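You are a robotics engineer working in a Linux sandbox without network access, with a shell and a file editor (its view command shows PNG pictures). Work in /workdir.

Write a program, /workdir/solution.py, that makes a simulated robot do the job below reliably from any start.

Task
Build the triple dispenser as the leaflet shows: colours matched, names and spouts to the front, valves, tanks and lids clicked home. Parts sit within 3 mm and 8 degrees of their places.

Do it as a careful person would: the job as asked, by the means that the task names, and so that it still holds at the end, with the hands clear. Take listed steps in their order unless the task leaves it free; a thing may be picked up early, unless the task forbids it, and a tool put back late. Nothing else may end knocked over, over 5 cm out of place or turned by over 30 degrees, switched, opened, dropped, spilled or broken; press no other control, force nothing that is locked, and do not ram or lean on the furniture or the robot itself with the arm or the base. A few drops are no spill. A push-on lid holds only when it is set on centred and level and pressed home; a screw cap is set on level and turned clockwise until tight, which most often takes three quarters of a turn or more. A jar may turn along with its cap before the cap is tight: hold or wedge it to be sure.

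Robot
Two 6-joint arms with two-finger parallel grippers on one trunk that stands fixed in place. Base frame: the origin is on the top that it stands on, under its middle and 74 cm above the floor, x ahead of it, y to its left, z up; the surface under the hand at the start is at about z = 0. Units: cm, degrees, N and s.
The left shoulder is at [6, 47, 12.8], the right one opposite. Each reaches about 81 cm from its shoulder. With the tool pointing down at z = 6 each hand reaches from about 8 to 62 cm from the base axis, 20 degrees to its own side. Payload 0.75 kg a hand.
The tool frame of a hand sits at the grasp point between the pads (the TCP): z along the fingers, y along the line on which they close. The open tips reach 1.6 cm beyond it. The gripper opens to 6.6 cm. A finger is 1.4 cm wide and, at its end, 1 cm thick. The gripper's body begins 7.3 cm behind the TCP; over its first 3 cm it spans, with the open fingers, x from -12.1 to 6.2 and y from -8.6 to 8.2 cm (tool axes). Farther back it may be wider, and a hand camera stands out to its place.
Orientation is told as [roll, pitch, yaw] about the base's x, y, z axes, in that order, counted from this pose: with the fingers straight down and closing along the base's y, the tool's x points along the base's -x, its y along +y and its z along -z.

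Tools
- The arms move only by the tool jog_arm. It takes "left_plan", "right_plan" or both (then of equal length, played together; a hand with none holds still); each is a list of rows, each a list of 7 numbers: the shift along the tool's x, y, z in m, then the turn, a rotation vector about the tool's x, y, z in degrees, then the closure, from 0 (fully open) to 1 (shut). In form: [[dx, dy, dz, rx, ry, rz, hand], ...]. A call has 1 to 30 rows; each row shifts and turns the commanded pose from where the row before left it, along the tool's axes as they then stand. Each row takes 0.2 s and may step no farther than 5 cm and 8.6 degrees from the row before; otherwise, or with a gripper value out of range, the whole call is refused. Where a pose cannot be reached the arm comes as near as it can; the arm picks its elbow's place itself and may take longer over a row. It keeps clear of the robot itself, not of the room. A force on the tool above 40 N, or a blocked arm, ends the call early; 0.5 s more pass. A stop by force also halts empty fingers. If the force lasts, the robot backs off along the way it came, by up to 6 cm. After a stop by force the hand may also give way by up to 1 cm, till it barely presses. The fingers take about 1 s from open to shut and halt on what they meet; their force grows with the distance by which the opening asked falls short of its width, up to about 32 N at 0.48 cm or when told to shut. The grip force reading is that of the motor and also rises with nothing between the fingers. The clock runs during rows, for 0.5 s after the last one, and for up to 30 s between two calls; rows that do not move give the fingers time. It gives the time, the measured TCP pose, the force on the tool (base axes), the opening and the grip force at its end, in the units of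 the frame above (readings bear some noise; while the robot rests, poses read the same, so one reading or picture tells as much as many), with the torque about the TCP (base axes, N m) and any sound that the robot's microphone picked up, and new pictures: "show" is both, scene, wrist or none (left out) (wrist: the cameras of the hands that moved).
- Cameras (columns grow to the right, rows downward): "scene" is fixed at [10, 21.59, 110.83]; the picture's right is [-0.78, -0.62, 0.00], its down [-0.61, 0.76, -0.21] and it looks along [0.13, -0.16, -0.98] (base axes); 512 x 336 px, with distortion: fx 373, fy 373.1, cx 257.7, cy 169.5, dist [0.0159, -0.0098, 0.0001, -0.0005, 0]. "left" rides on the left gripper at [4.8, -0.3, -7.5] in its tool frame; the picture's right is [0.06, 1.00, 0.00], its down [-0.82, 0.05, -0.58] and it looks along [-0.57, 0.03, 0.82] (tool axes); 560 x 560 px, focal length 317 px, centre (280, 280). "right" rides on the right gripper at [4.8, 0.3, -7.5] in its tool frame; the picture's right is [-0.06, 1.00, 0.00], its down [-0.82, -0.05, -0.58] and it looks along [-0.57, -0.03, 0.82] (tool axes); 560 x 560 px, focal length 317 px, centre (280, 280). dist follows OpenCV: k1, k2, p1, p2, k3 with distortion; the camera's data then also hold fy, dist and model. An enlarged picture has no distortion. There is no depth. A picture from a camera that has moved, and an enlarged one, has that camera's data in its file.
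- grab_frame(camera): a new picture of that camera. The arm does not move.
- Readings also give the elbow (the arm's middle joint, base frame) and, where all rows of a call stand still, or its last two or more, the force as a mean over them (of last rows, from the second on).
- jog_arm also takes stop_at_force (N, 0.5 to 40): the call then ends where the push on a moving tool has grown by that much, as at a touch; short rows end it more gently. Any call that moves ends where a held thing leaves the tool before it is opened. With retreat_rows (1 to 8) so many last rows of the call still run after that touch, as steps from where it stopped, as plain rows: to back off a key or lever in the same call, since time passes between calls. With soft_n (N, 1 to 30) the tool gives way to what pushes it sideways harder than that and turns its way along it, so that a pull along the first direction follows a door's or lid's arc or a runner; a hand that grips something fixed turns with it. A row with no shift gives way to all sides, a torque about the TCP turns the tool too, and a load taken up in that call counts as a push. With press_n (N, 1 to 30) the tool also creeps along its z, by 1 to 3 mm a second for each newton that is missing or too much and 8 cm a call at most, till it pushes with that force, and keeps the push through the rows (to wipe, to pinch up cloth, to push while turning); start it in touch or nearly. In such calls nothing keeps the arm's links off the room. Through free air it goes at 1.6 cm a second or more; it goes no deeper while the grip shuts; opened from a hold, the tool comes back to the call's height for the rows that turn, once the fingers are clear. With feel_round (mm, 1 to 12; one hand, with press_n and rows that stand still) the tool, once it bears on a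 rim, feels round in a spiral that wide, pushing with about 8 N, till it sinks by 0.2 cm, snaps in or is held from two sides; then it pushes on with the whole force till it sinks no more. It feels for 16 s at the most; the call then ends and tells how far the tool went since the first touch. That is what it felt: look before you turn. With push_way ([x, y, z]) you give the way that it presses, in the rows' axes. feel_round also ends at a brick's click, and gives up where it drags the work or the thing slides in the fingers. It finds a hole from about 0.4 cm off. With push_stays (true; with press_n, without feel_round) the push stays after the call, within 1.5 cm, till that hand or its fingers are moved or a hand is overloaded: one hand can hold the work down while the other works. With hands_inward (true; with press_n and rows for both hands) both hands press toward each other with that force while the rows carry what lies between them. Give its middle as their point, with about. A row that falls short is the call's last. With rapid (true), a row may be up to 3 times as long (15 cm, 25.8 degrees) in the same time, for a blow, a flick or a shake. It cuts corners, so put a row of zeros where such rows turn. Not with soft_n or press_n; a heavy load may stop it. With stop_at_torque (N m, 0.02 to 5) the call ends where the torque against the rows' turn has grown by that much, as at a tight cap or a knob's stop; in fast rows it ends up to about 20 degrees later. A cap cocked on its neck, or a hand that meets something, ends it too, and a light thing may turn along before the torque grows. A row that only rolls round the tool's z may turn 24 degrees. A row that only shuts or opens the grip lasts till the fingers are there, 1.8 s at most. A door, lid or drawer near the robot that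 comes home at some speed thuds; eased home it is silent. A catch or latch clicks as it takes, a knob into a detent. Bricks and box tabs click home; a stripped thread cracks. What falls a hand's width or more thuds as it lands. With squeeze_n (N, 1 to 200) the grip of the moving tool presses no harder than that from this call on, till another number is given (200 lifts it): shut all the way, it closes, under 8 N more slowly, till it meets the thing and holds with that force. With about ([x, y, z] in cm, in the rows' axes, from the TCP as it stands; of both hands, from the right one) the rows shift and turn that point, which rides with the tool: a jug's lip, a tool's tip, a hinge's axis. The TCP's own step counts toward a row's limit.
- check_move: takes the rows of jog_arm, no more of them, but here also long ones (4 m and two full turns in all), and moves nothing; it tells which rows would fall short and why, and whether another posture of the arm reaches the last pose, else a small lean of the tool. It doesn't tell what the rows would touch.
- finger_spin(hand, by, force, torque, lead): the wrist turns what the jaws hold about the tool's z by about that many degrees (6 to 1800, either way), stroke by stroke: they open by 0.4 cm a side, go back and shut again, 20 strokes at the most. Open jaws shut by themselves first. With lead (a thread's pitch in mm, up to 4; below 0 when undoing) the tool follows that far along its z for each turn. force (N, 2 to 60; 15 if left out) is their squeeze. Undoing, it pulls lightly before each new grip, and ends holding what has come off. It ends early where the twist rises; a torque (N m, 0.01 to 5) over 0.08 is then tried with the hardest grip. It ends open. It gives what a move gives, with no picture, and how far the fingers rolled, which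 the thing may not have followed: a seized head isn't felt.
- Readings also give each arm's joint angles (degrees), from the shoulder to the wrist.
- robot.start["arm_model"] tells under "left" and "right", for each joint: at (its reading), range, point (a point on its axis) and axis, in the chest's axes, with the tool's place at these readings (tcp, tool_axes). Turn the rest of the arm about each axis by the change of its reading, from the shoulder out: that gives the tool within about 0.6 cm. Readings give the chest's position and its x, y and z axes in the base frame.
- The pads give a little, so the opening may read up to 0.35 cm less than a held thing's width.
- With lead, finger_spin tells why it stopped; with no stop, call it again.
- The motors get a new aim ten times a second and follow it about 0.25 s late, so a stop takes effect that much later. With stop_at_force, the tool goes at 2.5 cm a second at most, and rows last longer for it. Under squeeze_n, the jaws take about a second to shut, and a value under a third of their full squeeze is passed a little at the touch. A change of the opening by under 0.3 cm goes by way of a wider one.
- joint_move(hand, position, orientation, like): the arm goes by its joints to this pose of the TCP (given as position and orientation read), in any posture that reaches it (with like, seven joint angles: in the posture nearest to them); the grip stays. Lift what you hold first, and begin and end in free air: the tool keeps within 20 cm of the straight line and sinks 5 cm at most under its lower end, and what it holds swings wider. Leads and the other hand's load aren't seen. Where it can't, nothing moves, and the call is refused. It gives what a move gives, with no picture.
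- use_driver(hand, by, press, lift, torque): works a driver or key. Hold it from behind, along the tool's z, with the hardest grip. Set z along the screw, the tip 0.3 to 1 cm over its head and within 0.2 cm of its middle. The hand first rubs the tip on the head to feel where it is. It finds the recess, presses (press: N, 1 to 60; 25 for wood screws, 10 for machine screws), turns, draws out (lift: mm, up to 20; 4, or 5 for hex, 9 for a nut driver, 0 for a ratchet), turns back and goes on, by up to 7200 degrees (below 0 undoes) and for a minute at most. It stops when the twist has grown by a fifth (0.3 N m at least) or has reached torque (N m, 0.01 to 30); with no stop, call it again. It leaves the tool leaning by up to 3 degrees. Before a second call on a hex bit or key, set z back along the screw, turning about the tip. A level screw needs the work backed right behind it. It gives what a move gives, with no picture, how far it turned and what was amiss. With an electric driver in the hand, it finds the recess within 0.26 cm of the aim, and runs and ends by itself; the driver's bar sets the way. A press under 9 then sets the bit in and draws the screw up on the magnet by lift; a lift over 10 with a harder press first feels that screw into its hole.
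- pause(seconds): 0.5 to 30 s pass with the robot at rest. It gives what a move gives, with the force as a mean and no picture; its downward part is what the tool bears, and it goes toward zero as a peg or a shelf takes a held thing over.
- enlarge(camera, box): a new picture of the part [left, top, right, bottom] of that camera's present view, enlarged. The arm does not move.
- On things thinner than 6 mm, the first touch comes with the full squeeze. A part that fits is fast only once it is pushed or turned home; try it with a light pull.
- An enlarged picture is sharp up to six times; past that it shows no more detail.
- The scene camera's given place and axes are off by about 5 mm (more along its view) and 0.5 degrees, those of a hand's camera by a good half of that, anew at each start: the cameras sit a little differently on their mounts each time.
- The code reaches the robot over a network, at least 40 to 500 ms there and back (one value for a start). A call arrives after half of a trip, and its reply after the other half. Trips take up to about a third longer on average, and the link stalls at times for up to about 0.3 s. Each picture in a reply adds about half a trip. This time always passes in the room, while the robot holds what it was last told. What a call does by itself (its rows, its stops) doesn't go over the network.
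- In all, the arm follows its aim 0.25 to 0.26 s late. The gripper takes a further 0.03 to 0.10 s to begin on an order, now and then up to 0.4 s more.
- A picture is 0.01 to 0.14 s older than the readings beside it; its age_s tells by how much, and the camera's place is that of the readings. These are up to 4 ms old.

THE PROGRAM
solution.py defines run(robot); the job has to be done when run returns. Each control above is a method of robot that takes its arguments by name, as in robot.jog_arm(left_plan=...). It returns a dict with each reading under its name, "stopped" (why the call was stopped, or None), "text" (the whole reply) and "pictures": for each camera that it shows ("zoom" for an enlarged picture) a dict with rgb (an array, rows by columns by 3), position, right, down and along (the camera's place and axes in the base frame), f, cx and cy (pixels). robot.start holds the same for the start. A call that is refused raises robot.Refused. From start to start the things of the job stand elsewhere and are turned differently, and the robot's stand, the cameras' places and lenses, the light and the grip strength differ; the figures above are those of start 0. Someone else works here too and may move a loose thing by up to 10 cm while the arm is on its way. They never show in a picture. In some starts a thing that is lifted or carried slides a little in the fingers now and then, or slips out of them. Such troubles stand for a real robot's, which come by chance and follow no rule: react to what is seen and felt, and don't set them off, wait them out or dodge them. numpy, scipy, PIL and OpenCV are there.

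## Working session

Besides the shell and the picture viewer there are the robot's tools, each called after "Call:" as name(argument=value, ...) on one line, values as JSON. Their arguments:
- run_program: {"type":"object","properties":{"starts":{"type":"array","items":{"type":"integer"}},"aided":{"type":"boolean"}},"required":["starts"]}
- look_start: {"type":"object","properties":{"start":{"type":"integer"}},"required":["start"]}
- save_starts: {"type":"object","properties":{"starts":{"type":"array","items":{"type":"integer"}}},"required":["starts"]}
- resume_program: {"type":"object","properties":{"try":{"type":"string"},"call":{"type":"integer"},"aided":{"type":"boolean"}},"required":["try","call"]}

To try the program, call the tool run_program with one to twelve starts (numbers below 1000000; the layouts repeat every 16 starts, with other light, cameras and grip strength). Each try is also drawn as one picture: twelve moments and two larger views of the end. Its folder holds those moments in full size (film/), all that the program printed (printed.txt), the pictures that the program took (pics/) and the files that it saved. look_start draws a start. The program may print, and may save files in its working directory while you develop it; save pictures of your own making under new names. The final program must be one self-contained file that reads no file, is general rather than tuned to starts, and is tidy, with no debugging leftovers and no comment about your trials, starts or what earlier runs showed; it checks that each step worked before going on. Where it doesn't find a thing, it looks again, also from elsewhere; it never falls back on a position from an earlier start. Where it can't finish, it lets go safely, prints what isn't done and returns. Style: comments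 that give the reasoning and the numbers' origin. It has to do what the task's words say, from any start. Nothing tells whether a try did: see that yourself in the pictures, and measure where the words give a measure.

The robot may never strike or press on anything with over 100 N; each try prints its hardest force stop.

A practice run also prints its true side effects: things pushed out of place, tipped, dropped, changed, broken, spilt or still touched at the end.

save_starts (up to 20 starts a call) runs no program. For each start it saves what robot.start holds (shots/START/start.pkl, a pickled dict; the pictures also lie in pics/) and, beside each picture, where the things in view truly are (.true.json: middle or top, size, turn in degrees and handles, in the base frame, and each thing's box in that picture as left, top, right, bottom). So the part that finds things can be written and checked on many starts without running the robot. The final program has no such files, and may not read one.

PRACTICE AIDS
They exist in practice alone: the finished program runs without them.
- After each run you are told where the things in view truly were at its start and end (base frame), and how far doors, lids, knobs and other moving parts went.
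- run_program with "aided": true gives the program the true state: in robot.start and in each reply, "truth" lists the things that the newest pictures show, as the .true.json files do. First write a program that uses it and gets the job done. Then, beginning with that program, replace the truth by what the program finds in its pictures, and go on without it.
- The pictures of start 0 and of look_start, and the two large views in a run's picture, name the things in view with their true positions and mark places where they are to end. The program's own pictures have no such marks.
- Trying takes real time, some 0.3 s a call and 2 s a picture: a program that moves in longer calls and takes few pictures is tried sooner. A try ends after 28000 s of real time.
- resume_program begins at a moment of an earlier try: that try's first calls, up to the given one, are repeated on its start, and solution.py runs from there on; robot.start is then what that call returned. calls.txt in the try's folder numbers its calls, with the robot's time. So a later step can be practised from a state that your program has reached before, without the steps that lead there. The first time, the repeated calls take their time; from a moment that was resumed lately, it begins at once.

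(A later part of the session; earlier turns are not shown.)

```bash
cd /workdir && cat src/60_plan.py src/70_scene.py
```

```text
# ---------------------------------------------------------------------------
# Planning: where a hand fits, how it takes a part, and the way there.
# ---------------------------------------------------------------------------

@functools.cache
def hand_points(opening):
    """Points all over the hand, in the tool's axes; the sizes come from the
    task's description and from pictures of the other hand."""
    def skin(xs, ys, zs, spacing):
        grid = np.stack(np.meshgrid(*[np.linspace(a, b, int(abs(b - a) / spacing) + 2) for a, b in (xs, ys, zs)]), -1)
        keep = np.ones(grid.shape[:3], bool)
        keep[1:-1, 1:-1, 1:-1] = False
        return grid[keep]

    points = [skin(both(2.5), both(8.5), (-10.4, -7.4), 2.2),          # finger rail
              skin((4, 6.3), both(1.2), (-9.7, -7.4), 2),              # camera
              skin((-12.5, -6.5), both(2.7), (-14.5, -9.6), 2.5),      # block opposite the camera
              skin((-4.3, 3.5), both(3.5), (-23, -10.4), 3)]           # wrist
    for z in np.r_[np.arange(TIP, -2, -0.6), -3, -3.9, -4.7, -5.6, -6.5]:
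        half, outer = (np.interp(-z, (-TIP, 1.5, 3, 3.9, 4.7, 7), sizes)
                       for sizes in ((0.55, 1.35, 2.1, 3, 3.1, 2.1), (0.4, 1.5, 2.1, 2.7, 3, 3)))
        points.append([(x, side * (opening / 2 + y), z) for x in (-half, 0, half) for y in (0.1, outer) for side in (-1, 1)])
    return np.concatenate(points)


class Room:
    """The things that an arm has to keep clear of."""

    FAR = 4.0

    def __init__(self, things):
        self.solids = []
        for thing in things:
            for solid in thing.solids:
                corners, normals = apply(thing.pose, solid.corners), solid.planes[:, :3] @ thing.pose[:3, :3].T
                self.solids.append((corners.min(0), corners.max(0), normals, solid.planes[:, 3] - normals @ thing.pose[:3, 3]))
        self.low, self.high = (np.array([solid[k] for solid in self.solids]) for k in (0, 1))

    def distance(self, points, radius=0.0):
        """How near balls round these points come to any thing, up to FAR."""
        least, margin = self.FAR, self.FAR + radius
        for k in np.flatnonzero(((points.max(0) > self.low - margin) & (points.min(0) < self.high + margin)).all(1)):
            low, high, normals, offsets = self.solids[k]
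            near = points[((points > low - margin) & (points < high + margin)).all(1)]
            if len(near):
                least = min(least, (near @ normals.T + offsets).max(1).min() - radius)
        return least

    def clearance(self, q, side, points):
        """The least distance of the arm, with these points on its tool, from
        any thing, and the height of the lowest of the points."""
        _, shoulder, elbow, wrist, _, _, tool = links(q, side)
        points = apply(tool, points)
        limbs = np.r_[np.linspace(shoulder[:3, 3], elbow[:3, 3], 7)[4:], np.linspace(elbow[:3, 3], wrist[:3, 3], 8)]
        return min(self.distance(points), self.distance(limbs, 3.5)), points[:, 2].min()


def posture_cost(q):
    """How awkward a posture is, or infinity outside the range that is used:
    the joints' limits less a margin, with elbow and wrist kept well bent."""
    if q is None or (q < (-120, -90, 27, -110, 20, -169)).any() or (q > (120, 66, 165, 110, 120, 169)).any():
        return np.inf
    return max(0, 48 - q[2]) / 12 + max(0, 40 - q[4]) / 15 + max(0, abs(q[5]) - 150) / 15


def lifted(pose, height, side):
    """The joints that hold the tool this much higher. Where that is out of
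    reach, the hand leans back towards its shoulder just as far as needed."""
    outward = (pose[:3, 3] - SHOULDERS[side]) * (1, 1, 0)
    axis = np.cross(outward, (0, 0, 1)) / norm(outward)
    for lean in range(0, 64, 4):
        q = inverse(frame(pose[:3, 3] + (0, 0, height), rot(axis * lean) @ pose[:3, :3]), side)
        if q is not None and q[2] > 24 and q[4] < 123:
            return q
    return None


# Carried things pass over the tallest loose part (8 cm), wherever it may have been moved.
CRUISE = 9.5


def find_path(room, side, start, goal, points):
    """Joint waypoints from one pose to another: straight up, across, straight
    down. The crossing is at the lowest height that leaves room all round."""
    ends = []
    for pose in (start, goal):
        needed = min(room.clearance(inverse(pose, side), side, points)[0] - 0.25, 0.6)
        ladder = []
        for height in np.arange(0, 32, 1.5):
            q = lifted(pose, height, side)
            if q is None or (ladder and np.abs(q - ladder[-1][0]).max() > 40):
                break
            gap, lowest = room.clearance(q, side, points)
            if gap < needed:
                break
            ladder.append((q, lowest))
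        ends.append(ladder)
    for level in np.arange(CRUISE, 34, 2.0):
        rungs = [next((k for k, (_, lowest) in enumerate(ladder) if lowest >= level), len(ladder) - 1) for ladder in ends]
        up, down = ([q for q, _ in ladder[:k + 1]] for ladder, k in zip(ends, rungs))
        if up and down:
            across = np.linspace(up[-1], down[-1], int(np.abs(down[-1] - up[-1]) @ (0.5, 0.5, 0.4, 0.2, 0.2, 0.1)) + 2)
            if all(gap > 1.8 and lowest > CRUISE - 1 for gap, lowest in (room.clearance(q, side, points) for q in across)):
                return up[:0:-2][::-1] + down[:0:-2] + down[:1]
    return None


# How each kind of part is taken: its width between the fingers, the opening on
# the way down, how far behind the tips it is pinched and how high on the part.
# The tips stay above the rim or the tank that the part goes into.
Hold = collections.namedtuple("Hold", "width opening depth height")
HOLDS = {"plate": Hold(1.4, 4.2, 0.6, 1.75), "valve": Hold(4.6, 6.6, 1.0, 2.3), "seal": Hold(2.6, 4.8, 0.3, 0.5),
         "tank": Hold(4.8, 6.6, 1.2, 6.5), "strainer": Hold(4.7, 6.6, 0.45, 2.45), "lid": Hold(5.4, 6.6, 0.8, 1.35)}
# A plate is taken by its faces and a valve by its sides, clear of its push bar.
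GRASP_YAWS = {"plate": (90, 270), "valve": (0, 180)}
TILTS = (0, -8, 8, -16, 16, -24, 24, -32, 32, -40)
HOVER = 4.0        # a hand waits this far above a place to look at it

Move = collections.namedtuple("Move", "cost side grasp goal")


def grasp(kind, yaw, tilt):
    """The tool's pose in the part's axes; the hand tilts about the closing line."""
    hold = HOLDS[kind]
    return shift(z=hold.height) @ turn(z=yaw) @ turn(y=tilt) @ DOWN @ shift(z=hold.depth - TIP)


def station_cost(room, side, pose, opening):
    """The cost of bringing the hand straight down to a pose."""
    postures = [inverse(shift(z=height) @ pose, side) for height in (0, HOVER / 2, HOVER)]
    cost = max(map(posture_cost, postures))
    if cost < np.inf:
        gaps, lowest = zip(*(room.clearance(q, side, hand_points(opening)) for q in postures))
        body = apply(pose, hand_points(opening)[hand_points(opening)[:, 2] < -2.5])
        gap = min(*gaps, body[:, 2].min() - 0.6)
        cost += 2.5 * max(0, 1.3 - gap) if gap > 0.15 and lowest[0] > -0.1 else np.inf
    return cost


def best_move(room, part, pose, goal, sides=tuple(SHOULDERS), view_cost=lambda side, tool: 0.0):
    """The best way for one hand to take a part from a pose to a goal. A round
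    part may be taken, and set down, with the hand turned any way."""
    hold, best = HOLDS[part.kind], Move(np.inf, None, None, None)
    groups = [[yaw] for yaw in GRASP_YAWS[part.kind]] if part.kind in GRASP_YAWS else [range(0, 360, 15)]
    for tilt, side, yaws in itertools.product(TILTS, sides, groups):
        cost = abs(tilt) / 12
        if cost >= best.cost:
            break
        options = [grasp(part.kind, yaw, tilt) for yaw in yaws]
        if all(posture_cost(inverse(goal @ option, side)) == np.inf for option in options):
            continue
        taking = [station_cost(room, side, pose @ option, hold.opening) + turn_cost(pose @ option, side) for option in options]
        if cost + min(taking) < best.cost:
            setting = [station_cost(room, side, goal @ option, min(hold.width + 1, 6.6)) for option in options]
            setting = [value + view_cost(side, goal @ option) + turn_cost(goal @ option, side) if value < np.inf else value
                       for value, option in zip(setting, options)]
            cost += min(taking) + min(setting)
            if cost < best.cost:
                taken, set_down = options[np.argmin(taking)], options[np.argmin(setting)]
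                best = Move(cost, side, taken, goal @ set_down @ inv(taken))
    return best


def turn_cost(tool, side):
    """Other things being equal, the camera faces the shoulder, so the wrist turns least."""
    outward = (tool[:3, 3] - SHOULDERS[side])[:2]
    return 0.15 * (1 + tool[:2, 0] @ outward / norm(outward))


# ---------------------------------------------------------------------------
# The workbench: what is where, and moving and looking among it.
# ---------------------------------------------------------------------------

class Trouble(Exception):
    """A step did not go as meant, and may be tried again."""


STEPS = ("plate", "valve", "seal", "tank", "strainer", "lid")    # the leaflet's steps 2 to 7
PLAIN = {"seal": "black", "strainer": "white"}                   # these fit any column
MIRROR = {"left": 1, "right": -1}


def tool_at(x, y, z, yaw=0.0, tilt=0.0):
    return shift(x, y, z) @ turn(z=yaw) @ turn(y=tilt) @ DOWN


class Bench:
    def __init__(self, robot):
        self.calibration = Calibration()
        self.arms = {side: Arm(robot, side, self.calibration) for side in SHOULDERS}
        self.eyes = {side: Eye(arm) for side, arm in self.arms.items()}
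        self.surroundings = [Thing("robot", None, np.eye(4), robot_solids())]
        self.columns = {}       # colour -> y in the dispenser's axes
        self.fitted = []        # parts on the dispenser, in its axes
        self.loose = []         # parts on the table
        self.held = None        # the part in a hand, in the tool's axes
        self.parked = set()

    def dispenser(self, parts=None):
        solids = base_solids(self.columns)
        for part in self.fitted if parts is None else parts:
            solids += [Solid(apply(part.pose, s.corners), s.colour, s.hole) for s in part.solids]
        return Thing("dispenser", None, self.calibration.base(), solids)

    def fixed(self):
        return self.surroundings + ([self.dispenser()] if self.columns else [])

    def things(self, but=None):
        return self.fixed() + [part for part in self.loose if part is not but]

    def travel(self, side, goal):
        """Brings a hand to a pose by a clear way, with the other hand out of it."""
        for other in set(SHOULDERS) - {side} - self.parked:
            self.park(other)
        self.parked.discard(side)
        self.cross(side, goal)

    def park(self, side):
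        self.cross(side, tool_at(27, 47 * MIRROR[side], 23))
        self.parked.add(side)

    def cross(self, side, goal):
        arm = self.arms[side]
        points = hand_points(round(arm.opening, 1))
        if self.held:
            points = np.r_[points, apply(self.held.pose, self.held.corners[::3])]
        path = find_path(Room(self.things()), side, arm.pose(), goal, points)
        if path is None:
            raise Trouble("there is no clear way")
        if not arm.follow([q - self.calibration.offsets(side) for q in path]):
            raise Trouble(f"the {side} arm was stopped: {arm.reply['stopped']}")

    def look_at(self, point, distance, sides, yaws=range(0, 360, 30), tilts=(0, -15, -30), dislike=lambda camera: 0.0):
        """Takes a picture with a point in the part of it that the fingers leave
        free, from the nearest vantage that suits. Gives the eye, or None."""
        room, best = Room(self.things()), (np.inf, None, None)
        for side, yaw, tilt in itertools.product(sides, yaws, tilts):
            arm = self.arms[side]
            ray = self.eyes[side].view.rays(np.array([280.0, 115.0]))
            pose = tool_at(0, 0, 0, yaw, tilt)
            pose[:3, 3] = point - apply(pose @ arm.mount(), ray / norm(ray) * distance)
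            q = inverse(pose, side)
            cost = posture_cost(q) + dislike(pose @ arm.mount())
            if cost < best[0]:
                cost += np.abs(q - arm.q).max() / 150 + (side in self.parked)
                gap, lowest = room.clearance(q, side, hand_points(6.6))
                if cost < best[0] and gap > 2 and lowest > 4:
                    best = cost, side, pose
        _, side, pose = best
        if side:
            self.travel(side, pose)
            self.eyes[side].look()
        return self.eyes.get(side)

    def calibrate(self, eye, least=80):
        """Fits the dispenser in the eye's picture, and so learns where the hand truly is."""
        expect = eye.expectation(np.eye(4), True)
        others = eye.scene(self.loose) + eye.fingers() + eye.carried(self.held)
        fit = eye.fit(self.dispenser().solids, expect, MODEL_ERROR, others)
        good = fit.support > 0.55 and fit.hits >= least
        if good:
            self.calibration.update(expect, fit, MODEL_ERROR)
        return good

    def find_dispenser(self):
        for side, x, y in (("left", 26, 11), ("left", 32, 2), ("left", 32, 24), ("right", 28, -12), ("left", 20, 18)):
            self.travel(side, tool_at(x, y, 26))
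            eye = self.eyes[side]
            eye.look()
            score, pose, order = eye.find_dispenser()
            if score > 1.7:
                self.calibration.state[Calibration.BASE] = *pose[:3, 3], heading(pose)
                self.columns = dict(zip(order, (PITCH, 0.0, -PITCH)))
                if self.calibrate(eye, 200):
                    return eye
                self.columns = {}
        raise Trouble("the dispenser's base is not to be seen")

    def find_leaflet(self, eye):
        """It stands behind the dispenser and is about as tall as the hands are high."""
        poses = self.calibration.base() @ np.array([
            shift(x, y) @ turn(z=yaw) for yaw in range(-12, 13, 2) for x in np.arange(8, 32, 0.5) for y in range(-16, 17)])
        scores = eye.leaflet_scores(poses)
        middle = apply(self.calibration.base(), (20, 0, 0))
        for distance in (40, 46):
            eye = self.look_at(middle, distance, [eye.arm.side], yaws=(-30, 0, 30), tilts=(-30, -40),
                               dislike=lambda camera: abs(camera[1, 3] - middle[1]) / 5) or eye
            scores += eye.leaflet_scores(poses)
            if scores.max() > 12:
                self.surroundings.append(Thing("leaflet", None, poses[scores.argmax()], leaflet_solids()))
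                return

    def calibrate_arm(self, side):
        """Three views with the wrist turned differently tell the joints' offsets apart."""
        middle = apply(self.calibration.base(), (-4, 0, 2))
        for yaw, distance in ((20, 28), (80, 24), (-40, 23)):
            yaws = [-MIRROR[side] * (yaw + change) for change in (0, 15, 30)]
            eye = self.look_at(middle, distance, [side], yaws, dislike=lambda camera: 0.0)
            if eye:
                self.calibrate(eye)

    def survey(self, side, sightings):
        """Looks over one side of the table in overlapping strips."""
        eye, middle = self.eyes[side], self.calibration.state[1] + 11 * MIRROR[side]
        outer = 40 * MIRROR[side]
        for x, y, z, tilt in ((18, middle, 28, 0), (29, middle, 28, 0), (36, middle, 25, -16),
                              (42, outer, 27, -12), (32, outer, 30, 0), (20, outer * 0.85, 30, 0)):
            options = (tool_at(x, y + MIRROR[side] * more, z, 0, tilt) for more in range(0, 30, 3))
            pose = next((pose for pose in options if posture_cost(inverse(pose, side)) < 1.6), None)
            if pose is not None:
                self.travel(side, pose)
                eye.look()
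                self.notice(eye, sightings)

    def notice(self, eye, sightings):
        """Adds the picture's parts to the sightings, and keeps as the loose
        parts those with the most evidence: one in each place, three of a kind."""
        for seen in eye.spot(self.fixed()):
            part = next((part for part in sightings if str(part) == str(seen) and norm(part.middle() - seen.middle()) < 2), None)
            if part is None:
                sightings.append(seen)
                part = seen
            else:
                if seen.evidence > part.evidence:
                    part.shift_to(seen.pose)
                part.evidence = max(part.evidence, seen.evidence) + 0.3 * min(part.evidence, seen.evidence)
            if not part.front_known and seen.evidence > 15:
                eye.read_front(part, self.things(but=part))
        self.loose = []
        for part in sorted(sightings, key=lambda part: -part.evidence):
            alike = sum(str(other) == str(part) for other in self.loose + self.fitted)
            if alike < (3 if part.kind in PLAIN else 1) and all(norm((part.middle() - other.middle())[:2]) > 2.5 for other in self.loose):
                self.loose.append(part)
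```

```bash
cd /workdir && cat src/80_job.py dev/e6.py dev/dlib.py dev/e5.py dbg.py chk.py; ls runs | head -80
```

```text
# ---------------------------------------------------------------------------
# The job.
# ---------------------------------------------------------------------------

# Where each kind of part ends: its x and z in the dispenser's axes, and how far it goes in.
SEATS = {"plate": (SLOT_X, FLOOR, 0.81), "valve": (0, DECK, 0.66), "seal": (0, DECK + 3.6, 1.6),
         "tank": (0, DECK + 3.6, 1.6), "strainer": (0, DECK + 9.6, 2.0), "lid": (0, DECK + 10.3, 2.4)}


class Job(Bench):
    def settle(self, arm, pose, tolerance=0.06, **options):
        """Moves straight to a pose and corrects what friction leaves over."""
        for _ in range(3):
            if not arm.line(pose, **options):
                raise Trouble(f"the {arm.side} hand met something: {arm.reply['stopped']}")
            if norm((pose[:3, 3] - arm.pose()[:3, 3]) * (1, 1, 0.5)) < tolerance:
                break

    def measure(self, eye, part, doubt):
        """Fits a loose part again in a new picture; False if it is not there."""
        eye.look()
        expect, own = eye.expectation(part.pose, False), spread(doubt, doubt, 0.05, 0.3, 0.3, 8 * doubt)
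        fit = eye.fit(part.solids, expect, own, eye.scene(self.things(but=part)) + eye.fingers())
        if fit.support < 0.6 or fit.hits < 15:
            return False
        self.calibration.update(expect, fit, own + MODEL_ERROR * 4)
        seen = eye.arm.camera() @ fit.pose
        part.pose = shift(*seen[:3, 3]) @ turn(z=heading(seen))
        return True

    def pick(self, part, move):
        arm, eye, hold = self.arms[move.side], self.eyes[move.side], HOLDS[part.kind]
        arm.closure = 1 - hold.opening / 6.6
        high = max(CRUISE + 0.5 - hold.height + hold.depth, HOVER + 2)
        self.travel(move.side, forward(lifted(part.pose @ move.grasp, high, move.side), move.side))
        if not self.measure(eye, part, 0.7):
            raise Trouble(f"the {part} is not where it was")
        arm.line(shift(z=HOVER) @ part.pose @ move.grasp)
        if not self.measure(eye, part, 0.25):
            raise Trouble(f"the {part} is not where it was")
        self.settle(arm, shift(z=HOVER / 2) @ part.pose @ move.grasp, 0.3)
        self.settle(arm, part.pose @ move.grasp, 0.15)
        arm.grip(0)
        if abs(arm.opening - hold.width) > 0.5:
            raise Trouble(f"the fingers did not close on the {part}")
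        self.loose.remove(part)
        part.pose = inv(arm.pose()) @ part.pose
        part.pose[1, 3] = 0
        self.held = part
        arm.line(shift(z=HOVER) @ arm.pose())

    def measure_held(self, eye, slide=0.2, pivot=2.5):
        """Fits the part in the hand. The fingers fix its place between them,
        but it may slide along the pads or pivot on them."""
        part, pinch = self.held, shift(z=TIP - HOLDS[self.held.kind].depth)
        carry = adjoint(inv(part.pose) @ pinch)
        own = carry @ spread(slide, 0.05, slide, 0.7, pivot, 0.7) @ carry.T
        pose = inv(eye.arm.mount()) @ part.pose
        fit = eye.fit(part.solids, lambda: (pose, np.zeros((6, 40))), own, eye.scene(self.things()) + eye.fingers())
        if fit.support > 0.5:
            part.pose = eye.arm.mount() @ fit.pose
        return fit

    def seat(self, kind, column):
        x, z, _ = SEATS[kind]
        return shift(x, self.columns[column], z)
def run(robot):
    b=Job(robot); eye=b.find_dispenser(); b.find_leaflet(eye); S=[]
    for side in('left','right'):
        b.calibrate_arm(side); b.survey(side,S)
    print('base',b.calibration.state[:4],'n',len(b.loose))
    N=[0]; fit0=Eye.fit; pend=[]
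    def fit(self,solids,expect,own,others,view=None,start=None):
        p0=expect()[0]; f=fit0(self,solids,expect,own,others,view,start); N[0]+=1
        cv2.imwrite('o%03d.jpg'%N[0],overlay(view or self.view,f)); print('   fit',N[0],len(solids),f.seen,'%.2f'%f.support,untwist(inv(p0)@f.pose),np.sqrt(np.diag(f.cov)))
        return f
    Eye.fit=fit
    def say(arm,t,goal):
        r=arm.reply; h=arm.side; P=inv(goal)@arm.pose()@b.held.pose if b.held else inv(goal)@arm.pose()
        print(t,'t%.0f'%r['clock'],P[:3,3],rotvec(P)[:2],'F',r[h+'_contact_force'],r.get(h+'_mean force'),'w',arm.opening,r['stopped'] or '',{k:v for k,v in r.items() if 'sound' in k or 'micro' in k or 'heard' in k} or '', [l for l in r['text'].split('\n') if 'click' in l or 'thud' in l] or '')
    room=Room(b.things()); best=None
    for col in COLOURS:
        plan=[]
        for kind in STEPS:
            goal=b.calibration.base()@b.seat(kind,col)
            ms=[(best_move(Room(b.things(but=p)),p,p.pose,goal),p) for p in b.loose if p.kind==kind and p.colour in(col,'black','white')]
            plan.append(min(ms,key=lambda m:m[0].cost))
        c=sum(min(m.cost,20) for m,p in plan); print(col,[(m.side,round(m.cost,1)) for m,p in plan])
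        if best is None or c<best[0]: best=c,col,plan
    _,col,plan=best
    for _,part in plan:
        kind=part.kind; seat=b.seat(kind,col); move=best_move(Room(b.things(but=part)),part,part.pose,b.calibration.base()@seat)
        if move.side is None: print('no move',kind); continue
        print('==',part,move.side,rotvec(move.grasp@inv(DOWN)),heading(move.goal@move.grasp@inv(DOWN)))
        arm,eye=b.arms[move.side],b.eyes[move.side]; local=inv(b.calibration.base())@move.goal; G=lambda: b.calibration.base()@local
        p0=part.pose; b.pick(part,move); print('picked w',arm.opening,untwist(part.pose@move.grasp))
        eye.look(); b.measure_held(eye)
        entry=SEATS[kind][2]
        b.travel(move.side,shift(z=entry+2.5)@G()@inv(part.pose)); say(arm,'hover',G())
        for h in (entry+2.5,entry+1.2,entry+.5):
            if h<entry+2: b.settle(arm,shift(z=h)@G()@inv(part.pose),.08); say(arm,'at',G())
            eye.look(); b.calibrate(eye,40); b.measure_held(eye,.1,1); say(arm,'seen',G())
        b.settle(arm,shift(z=entry+.3)@G()@inv(part.pose),.06); say(arm,'ready',G())
        h=entry+.3; start=arm.command.copy(); T0=forward(start,arm.side); z0=None
        for k in range(22):
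            h-=.25
            arm.send(arm.rows([inverse(shift(z=h-entry-.3)@T0,arm.side)],1)+arm.still(2)); say(arm,'  %.2f'%h,G())
            r=arm.reply
            if r['stopped'] or r[arm.side+'_contact_force'][2]>28: break
        eye.look(); b.calibrate(eye,40); b.measure_held(eye,.2,2); say(arm,'pressed',G())
        arm.send(arm.rows([inverse(shift(z=.1+(inv(G())@arm.pose()@part.pose)[2,3]-entry-.3)@T0,arm.side)],1)+arm.still(2)); say(arm,'eased',G())
        part.pose=inv(b.calibration.base())@arm.pose()@part.pose; b.held=None
        arm.grip(min(HOLDS[kind].width+1.2,6.6)); arm.line(shift(z=5)@arm.pose()); arm.grip(6.6)
        eye.look(); b.calibrate(eye,40); ex=eye.expectation(part.pose,True)
        f=eye.fit(part.solids,ex,spread(.2,.2,.3,2,2,2),eye.scene(b.things())+eye.fingers())
        part.pose=inv(b.calibration.base())@arm.camera()@f.pose; print('placed',untwist(inv(local)@part.pose)); b.fitted.append(part)
    b.look_at(apply(b.calibration.base(),(0,b.columns[col],9)),22,[arm.side],tilts=(-60,-50)); b.eyes[arm.side].zoom(apply(b.calibration.base(),(0,b.columns[col],9)),9)

import pickle, time, traceback
np.set_printoptions(precision=2, suppress=True, linewidth=190)
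def bgr(view): return np.clip(view.image[:,:,::-1]*160,0,255).astype(np.uint8).copy()
def overlay(view,fit):
    im=bgr(view)
    for s in fit.solids:
        Q=apply(fit.pose,s.corners)
        if Q[:,2].min()>.3 and s.colour: cv2.polylines(im,[(cv2.convexHull(view.pixels(Q).astype(np.float32))*16).astype(np.int32)],True,(0,0,255),1,cv2.LINE_AA,4)
    for t,ok in zip(fit.targets,fit.on_edge): cv2.circle(im,tuple(int(round(a)) for a in t),1,(0,255,255) if ok else (255,0,255),-1)
    return im
def run(robot):
    t0=time.process_time()
    rf=Eye.read_front; N=[0]
    def read_front(self,part,others):
        part.dbg=None; r=rf(self,part,others)
        if part.dbg:
            N[0]+=1; im=bgr(part.dbg[1])
            for u in part.dbg[2][::7]: cv2.circle(im,tuple(int(a) for a in u),1,(0,255,255),-1)
            cv2.putText(im,'%s %s'%(np.round(part.dbg[0],2),r),(5,550),0,1,(0,0,255),2); cv2.imwrite('f%02d.jpg'%N[0],im)
        return r
    Eye.read_front=read_front
    b=Bench(robot); eye=b.find_dispenser(); b.find_leaflet(eye); S=[]
    for side in('left','right'):
        b.calibrate_arm(side); b.survey(side,S)
    print('base',b.calibration.state[:4],'leaflet',len(b.surroundings),'n',len(b.loose),len(S),'unknown fronts',[str(p) for p in b.loose if not p.front_known],'cpu %.0f'%(time.process_time()-t0),'clock',b.arms['right'].reply['clock'])
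    for p in b.loose+S: p.dbg=None
    pickle.dump(dict(state=b.calibration.state,cov=b.calibration.cov,columns=b.columns,leaflet=b.surroundings[-1].pose,loose=[(p.kind,p.colour,p.pose,p.front_known,p.evidence) for p in b.loose],S=[(p.kind,p.colour,p.pose,p.front_known,p.evidence) for p in S]),open('world.pkl','wb'))
import os; os.environ["OPENBLAS_NUM_THREADS"]="1"
import glob, pickle, json, os, sys
def load_src(g, upto='99'):
    for f in sorted(glob.glob('/workdir/src/*.py')):
        if os.path.basename(f)[:2]<=upto: exec(compile(open(f).read(),f,'exec'),g)
load_src(globals())
from montage import montage
np.set_printoptions(precision=2, suppress=True, linewidth=170)
def cam_pose(pic):
    U,_,Vt=np.linalg.svd(np.c_[pic['right'],pic['down'],pic['along']]); return frame(pic['position'],U@Vt)
def tool_pose(rd,h): return frame(rd[h+'_position'],Rotation.from_euler('xyz',rd[h+'_orientation'],degrees=True).as_matrix()@np.diag([-1.,1,-1]))
def bgr(view): return np.clip(view.image[:,:,::-1]*160,0,255).astype(np.uint8).copy()
def draw(im,view,solids,pose,col=(0,0,255),sc=1):
    for s in solids:
        Q=apply(pose,s.corners)
        if Q[:,2].min()>.3: cv2.polylines(im,[(cv2.convexHull(((view.pixels(Q)+.5)*sc-.5).astype(np.float32))*16).astype(np.int32)],True,col,1,cv2.LINE_AA,4)
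def dots(im,fit,sc=1):
    for t,ok in zip(fit.targets,fit.on_edge): cv2.circle(im,tuple(int(round((a+.5)*sc-.5)) for a in t),1,(0,255,255) if ok else (255,0,255),-1)
def runlog(r): return pickle.load(open('/workdir/runs/%s/log.pkl'%r,'rb'))
class Replay:
    """stands in for the robot, from a log of pictures"""
    def __init__(s,start): s.start=start; s.next=None
    def grab_frame(s,camera): return dict(s.next['read'],pictures={camera:s.next['pic']})
def start_of(s): return pickle.load(open('/workdir/shots/%d/start.pkl'%s,'rb'))
def truth_of(s):
    T={}
    for f in glob.glob('/workdir/shots/%d/pics/*.true.json'%s):
        for t in json.load(open(f))['things']: T[(t['name'],tuple(t['centre']))]=t
    return list(T.values())
from dbg import *
NAME={'plate':'name plate','seal':'rubber seal','strainer':'strainer','valve':'dosing valve','tank':'dispenser tank','lid':'tank lid'}
for r in sys.argv[1:]:
    W=pickle.load(open(r+'/world.pkl','rb')); s=int(r.split('start')[-1]); TR=truth_of(s); E=[];bad=[]
    for k,c,P,fk,ev in W['loose']:
        m=P@shift(-1.3 if k=='valve' else 0); d,i=min((norm(np.array(x['centre'][:2])-m[:2,3]),i) for i,x in enumerate(TR))
        if d<1.5 and TR[i]['name']==NAME[k]:
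            E.append(np.r_[m[:2,3]-TR[i]['centre'][:2],m[2,3]])
            if k in('plate','valve'):
                e=wrap(heading(P)+180-(TR[i]['yaw']-90))
                if abs(e)>5 or not fk: bad.append((k,c,round(e),fk))
        else: bad.append((k,c,P[:2,3].round().tolist(),round(ev)))
    print(s,len(W['loose']),np.mean(E,0),np.std(E,0),bad,'minev %.0f'%min(x[4] for x in W['loose']),'rejected',[(x[0],round(x[4])) for x in W['S'] if not any(y[2] is x[2] for y in W['loose'])])
002_start9
003_start9
004_start9
005_start25
005_start9
006_start0
006_start1
006_start10
006_start11
006_start2
006_start3
006_start4
006_start5
006_start6
006_start7
006_start8
006_start9
007_start12
008_start12
009_start12
```

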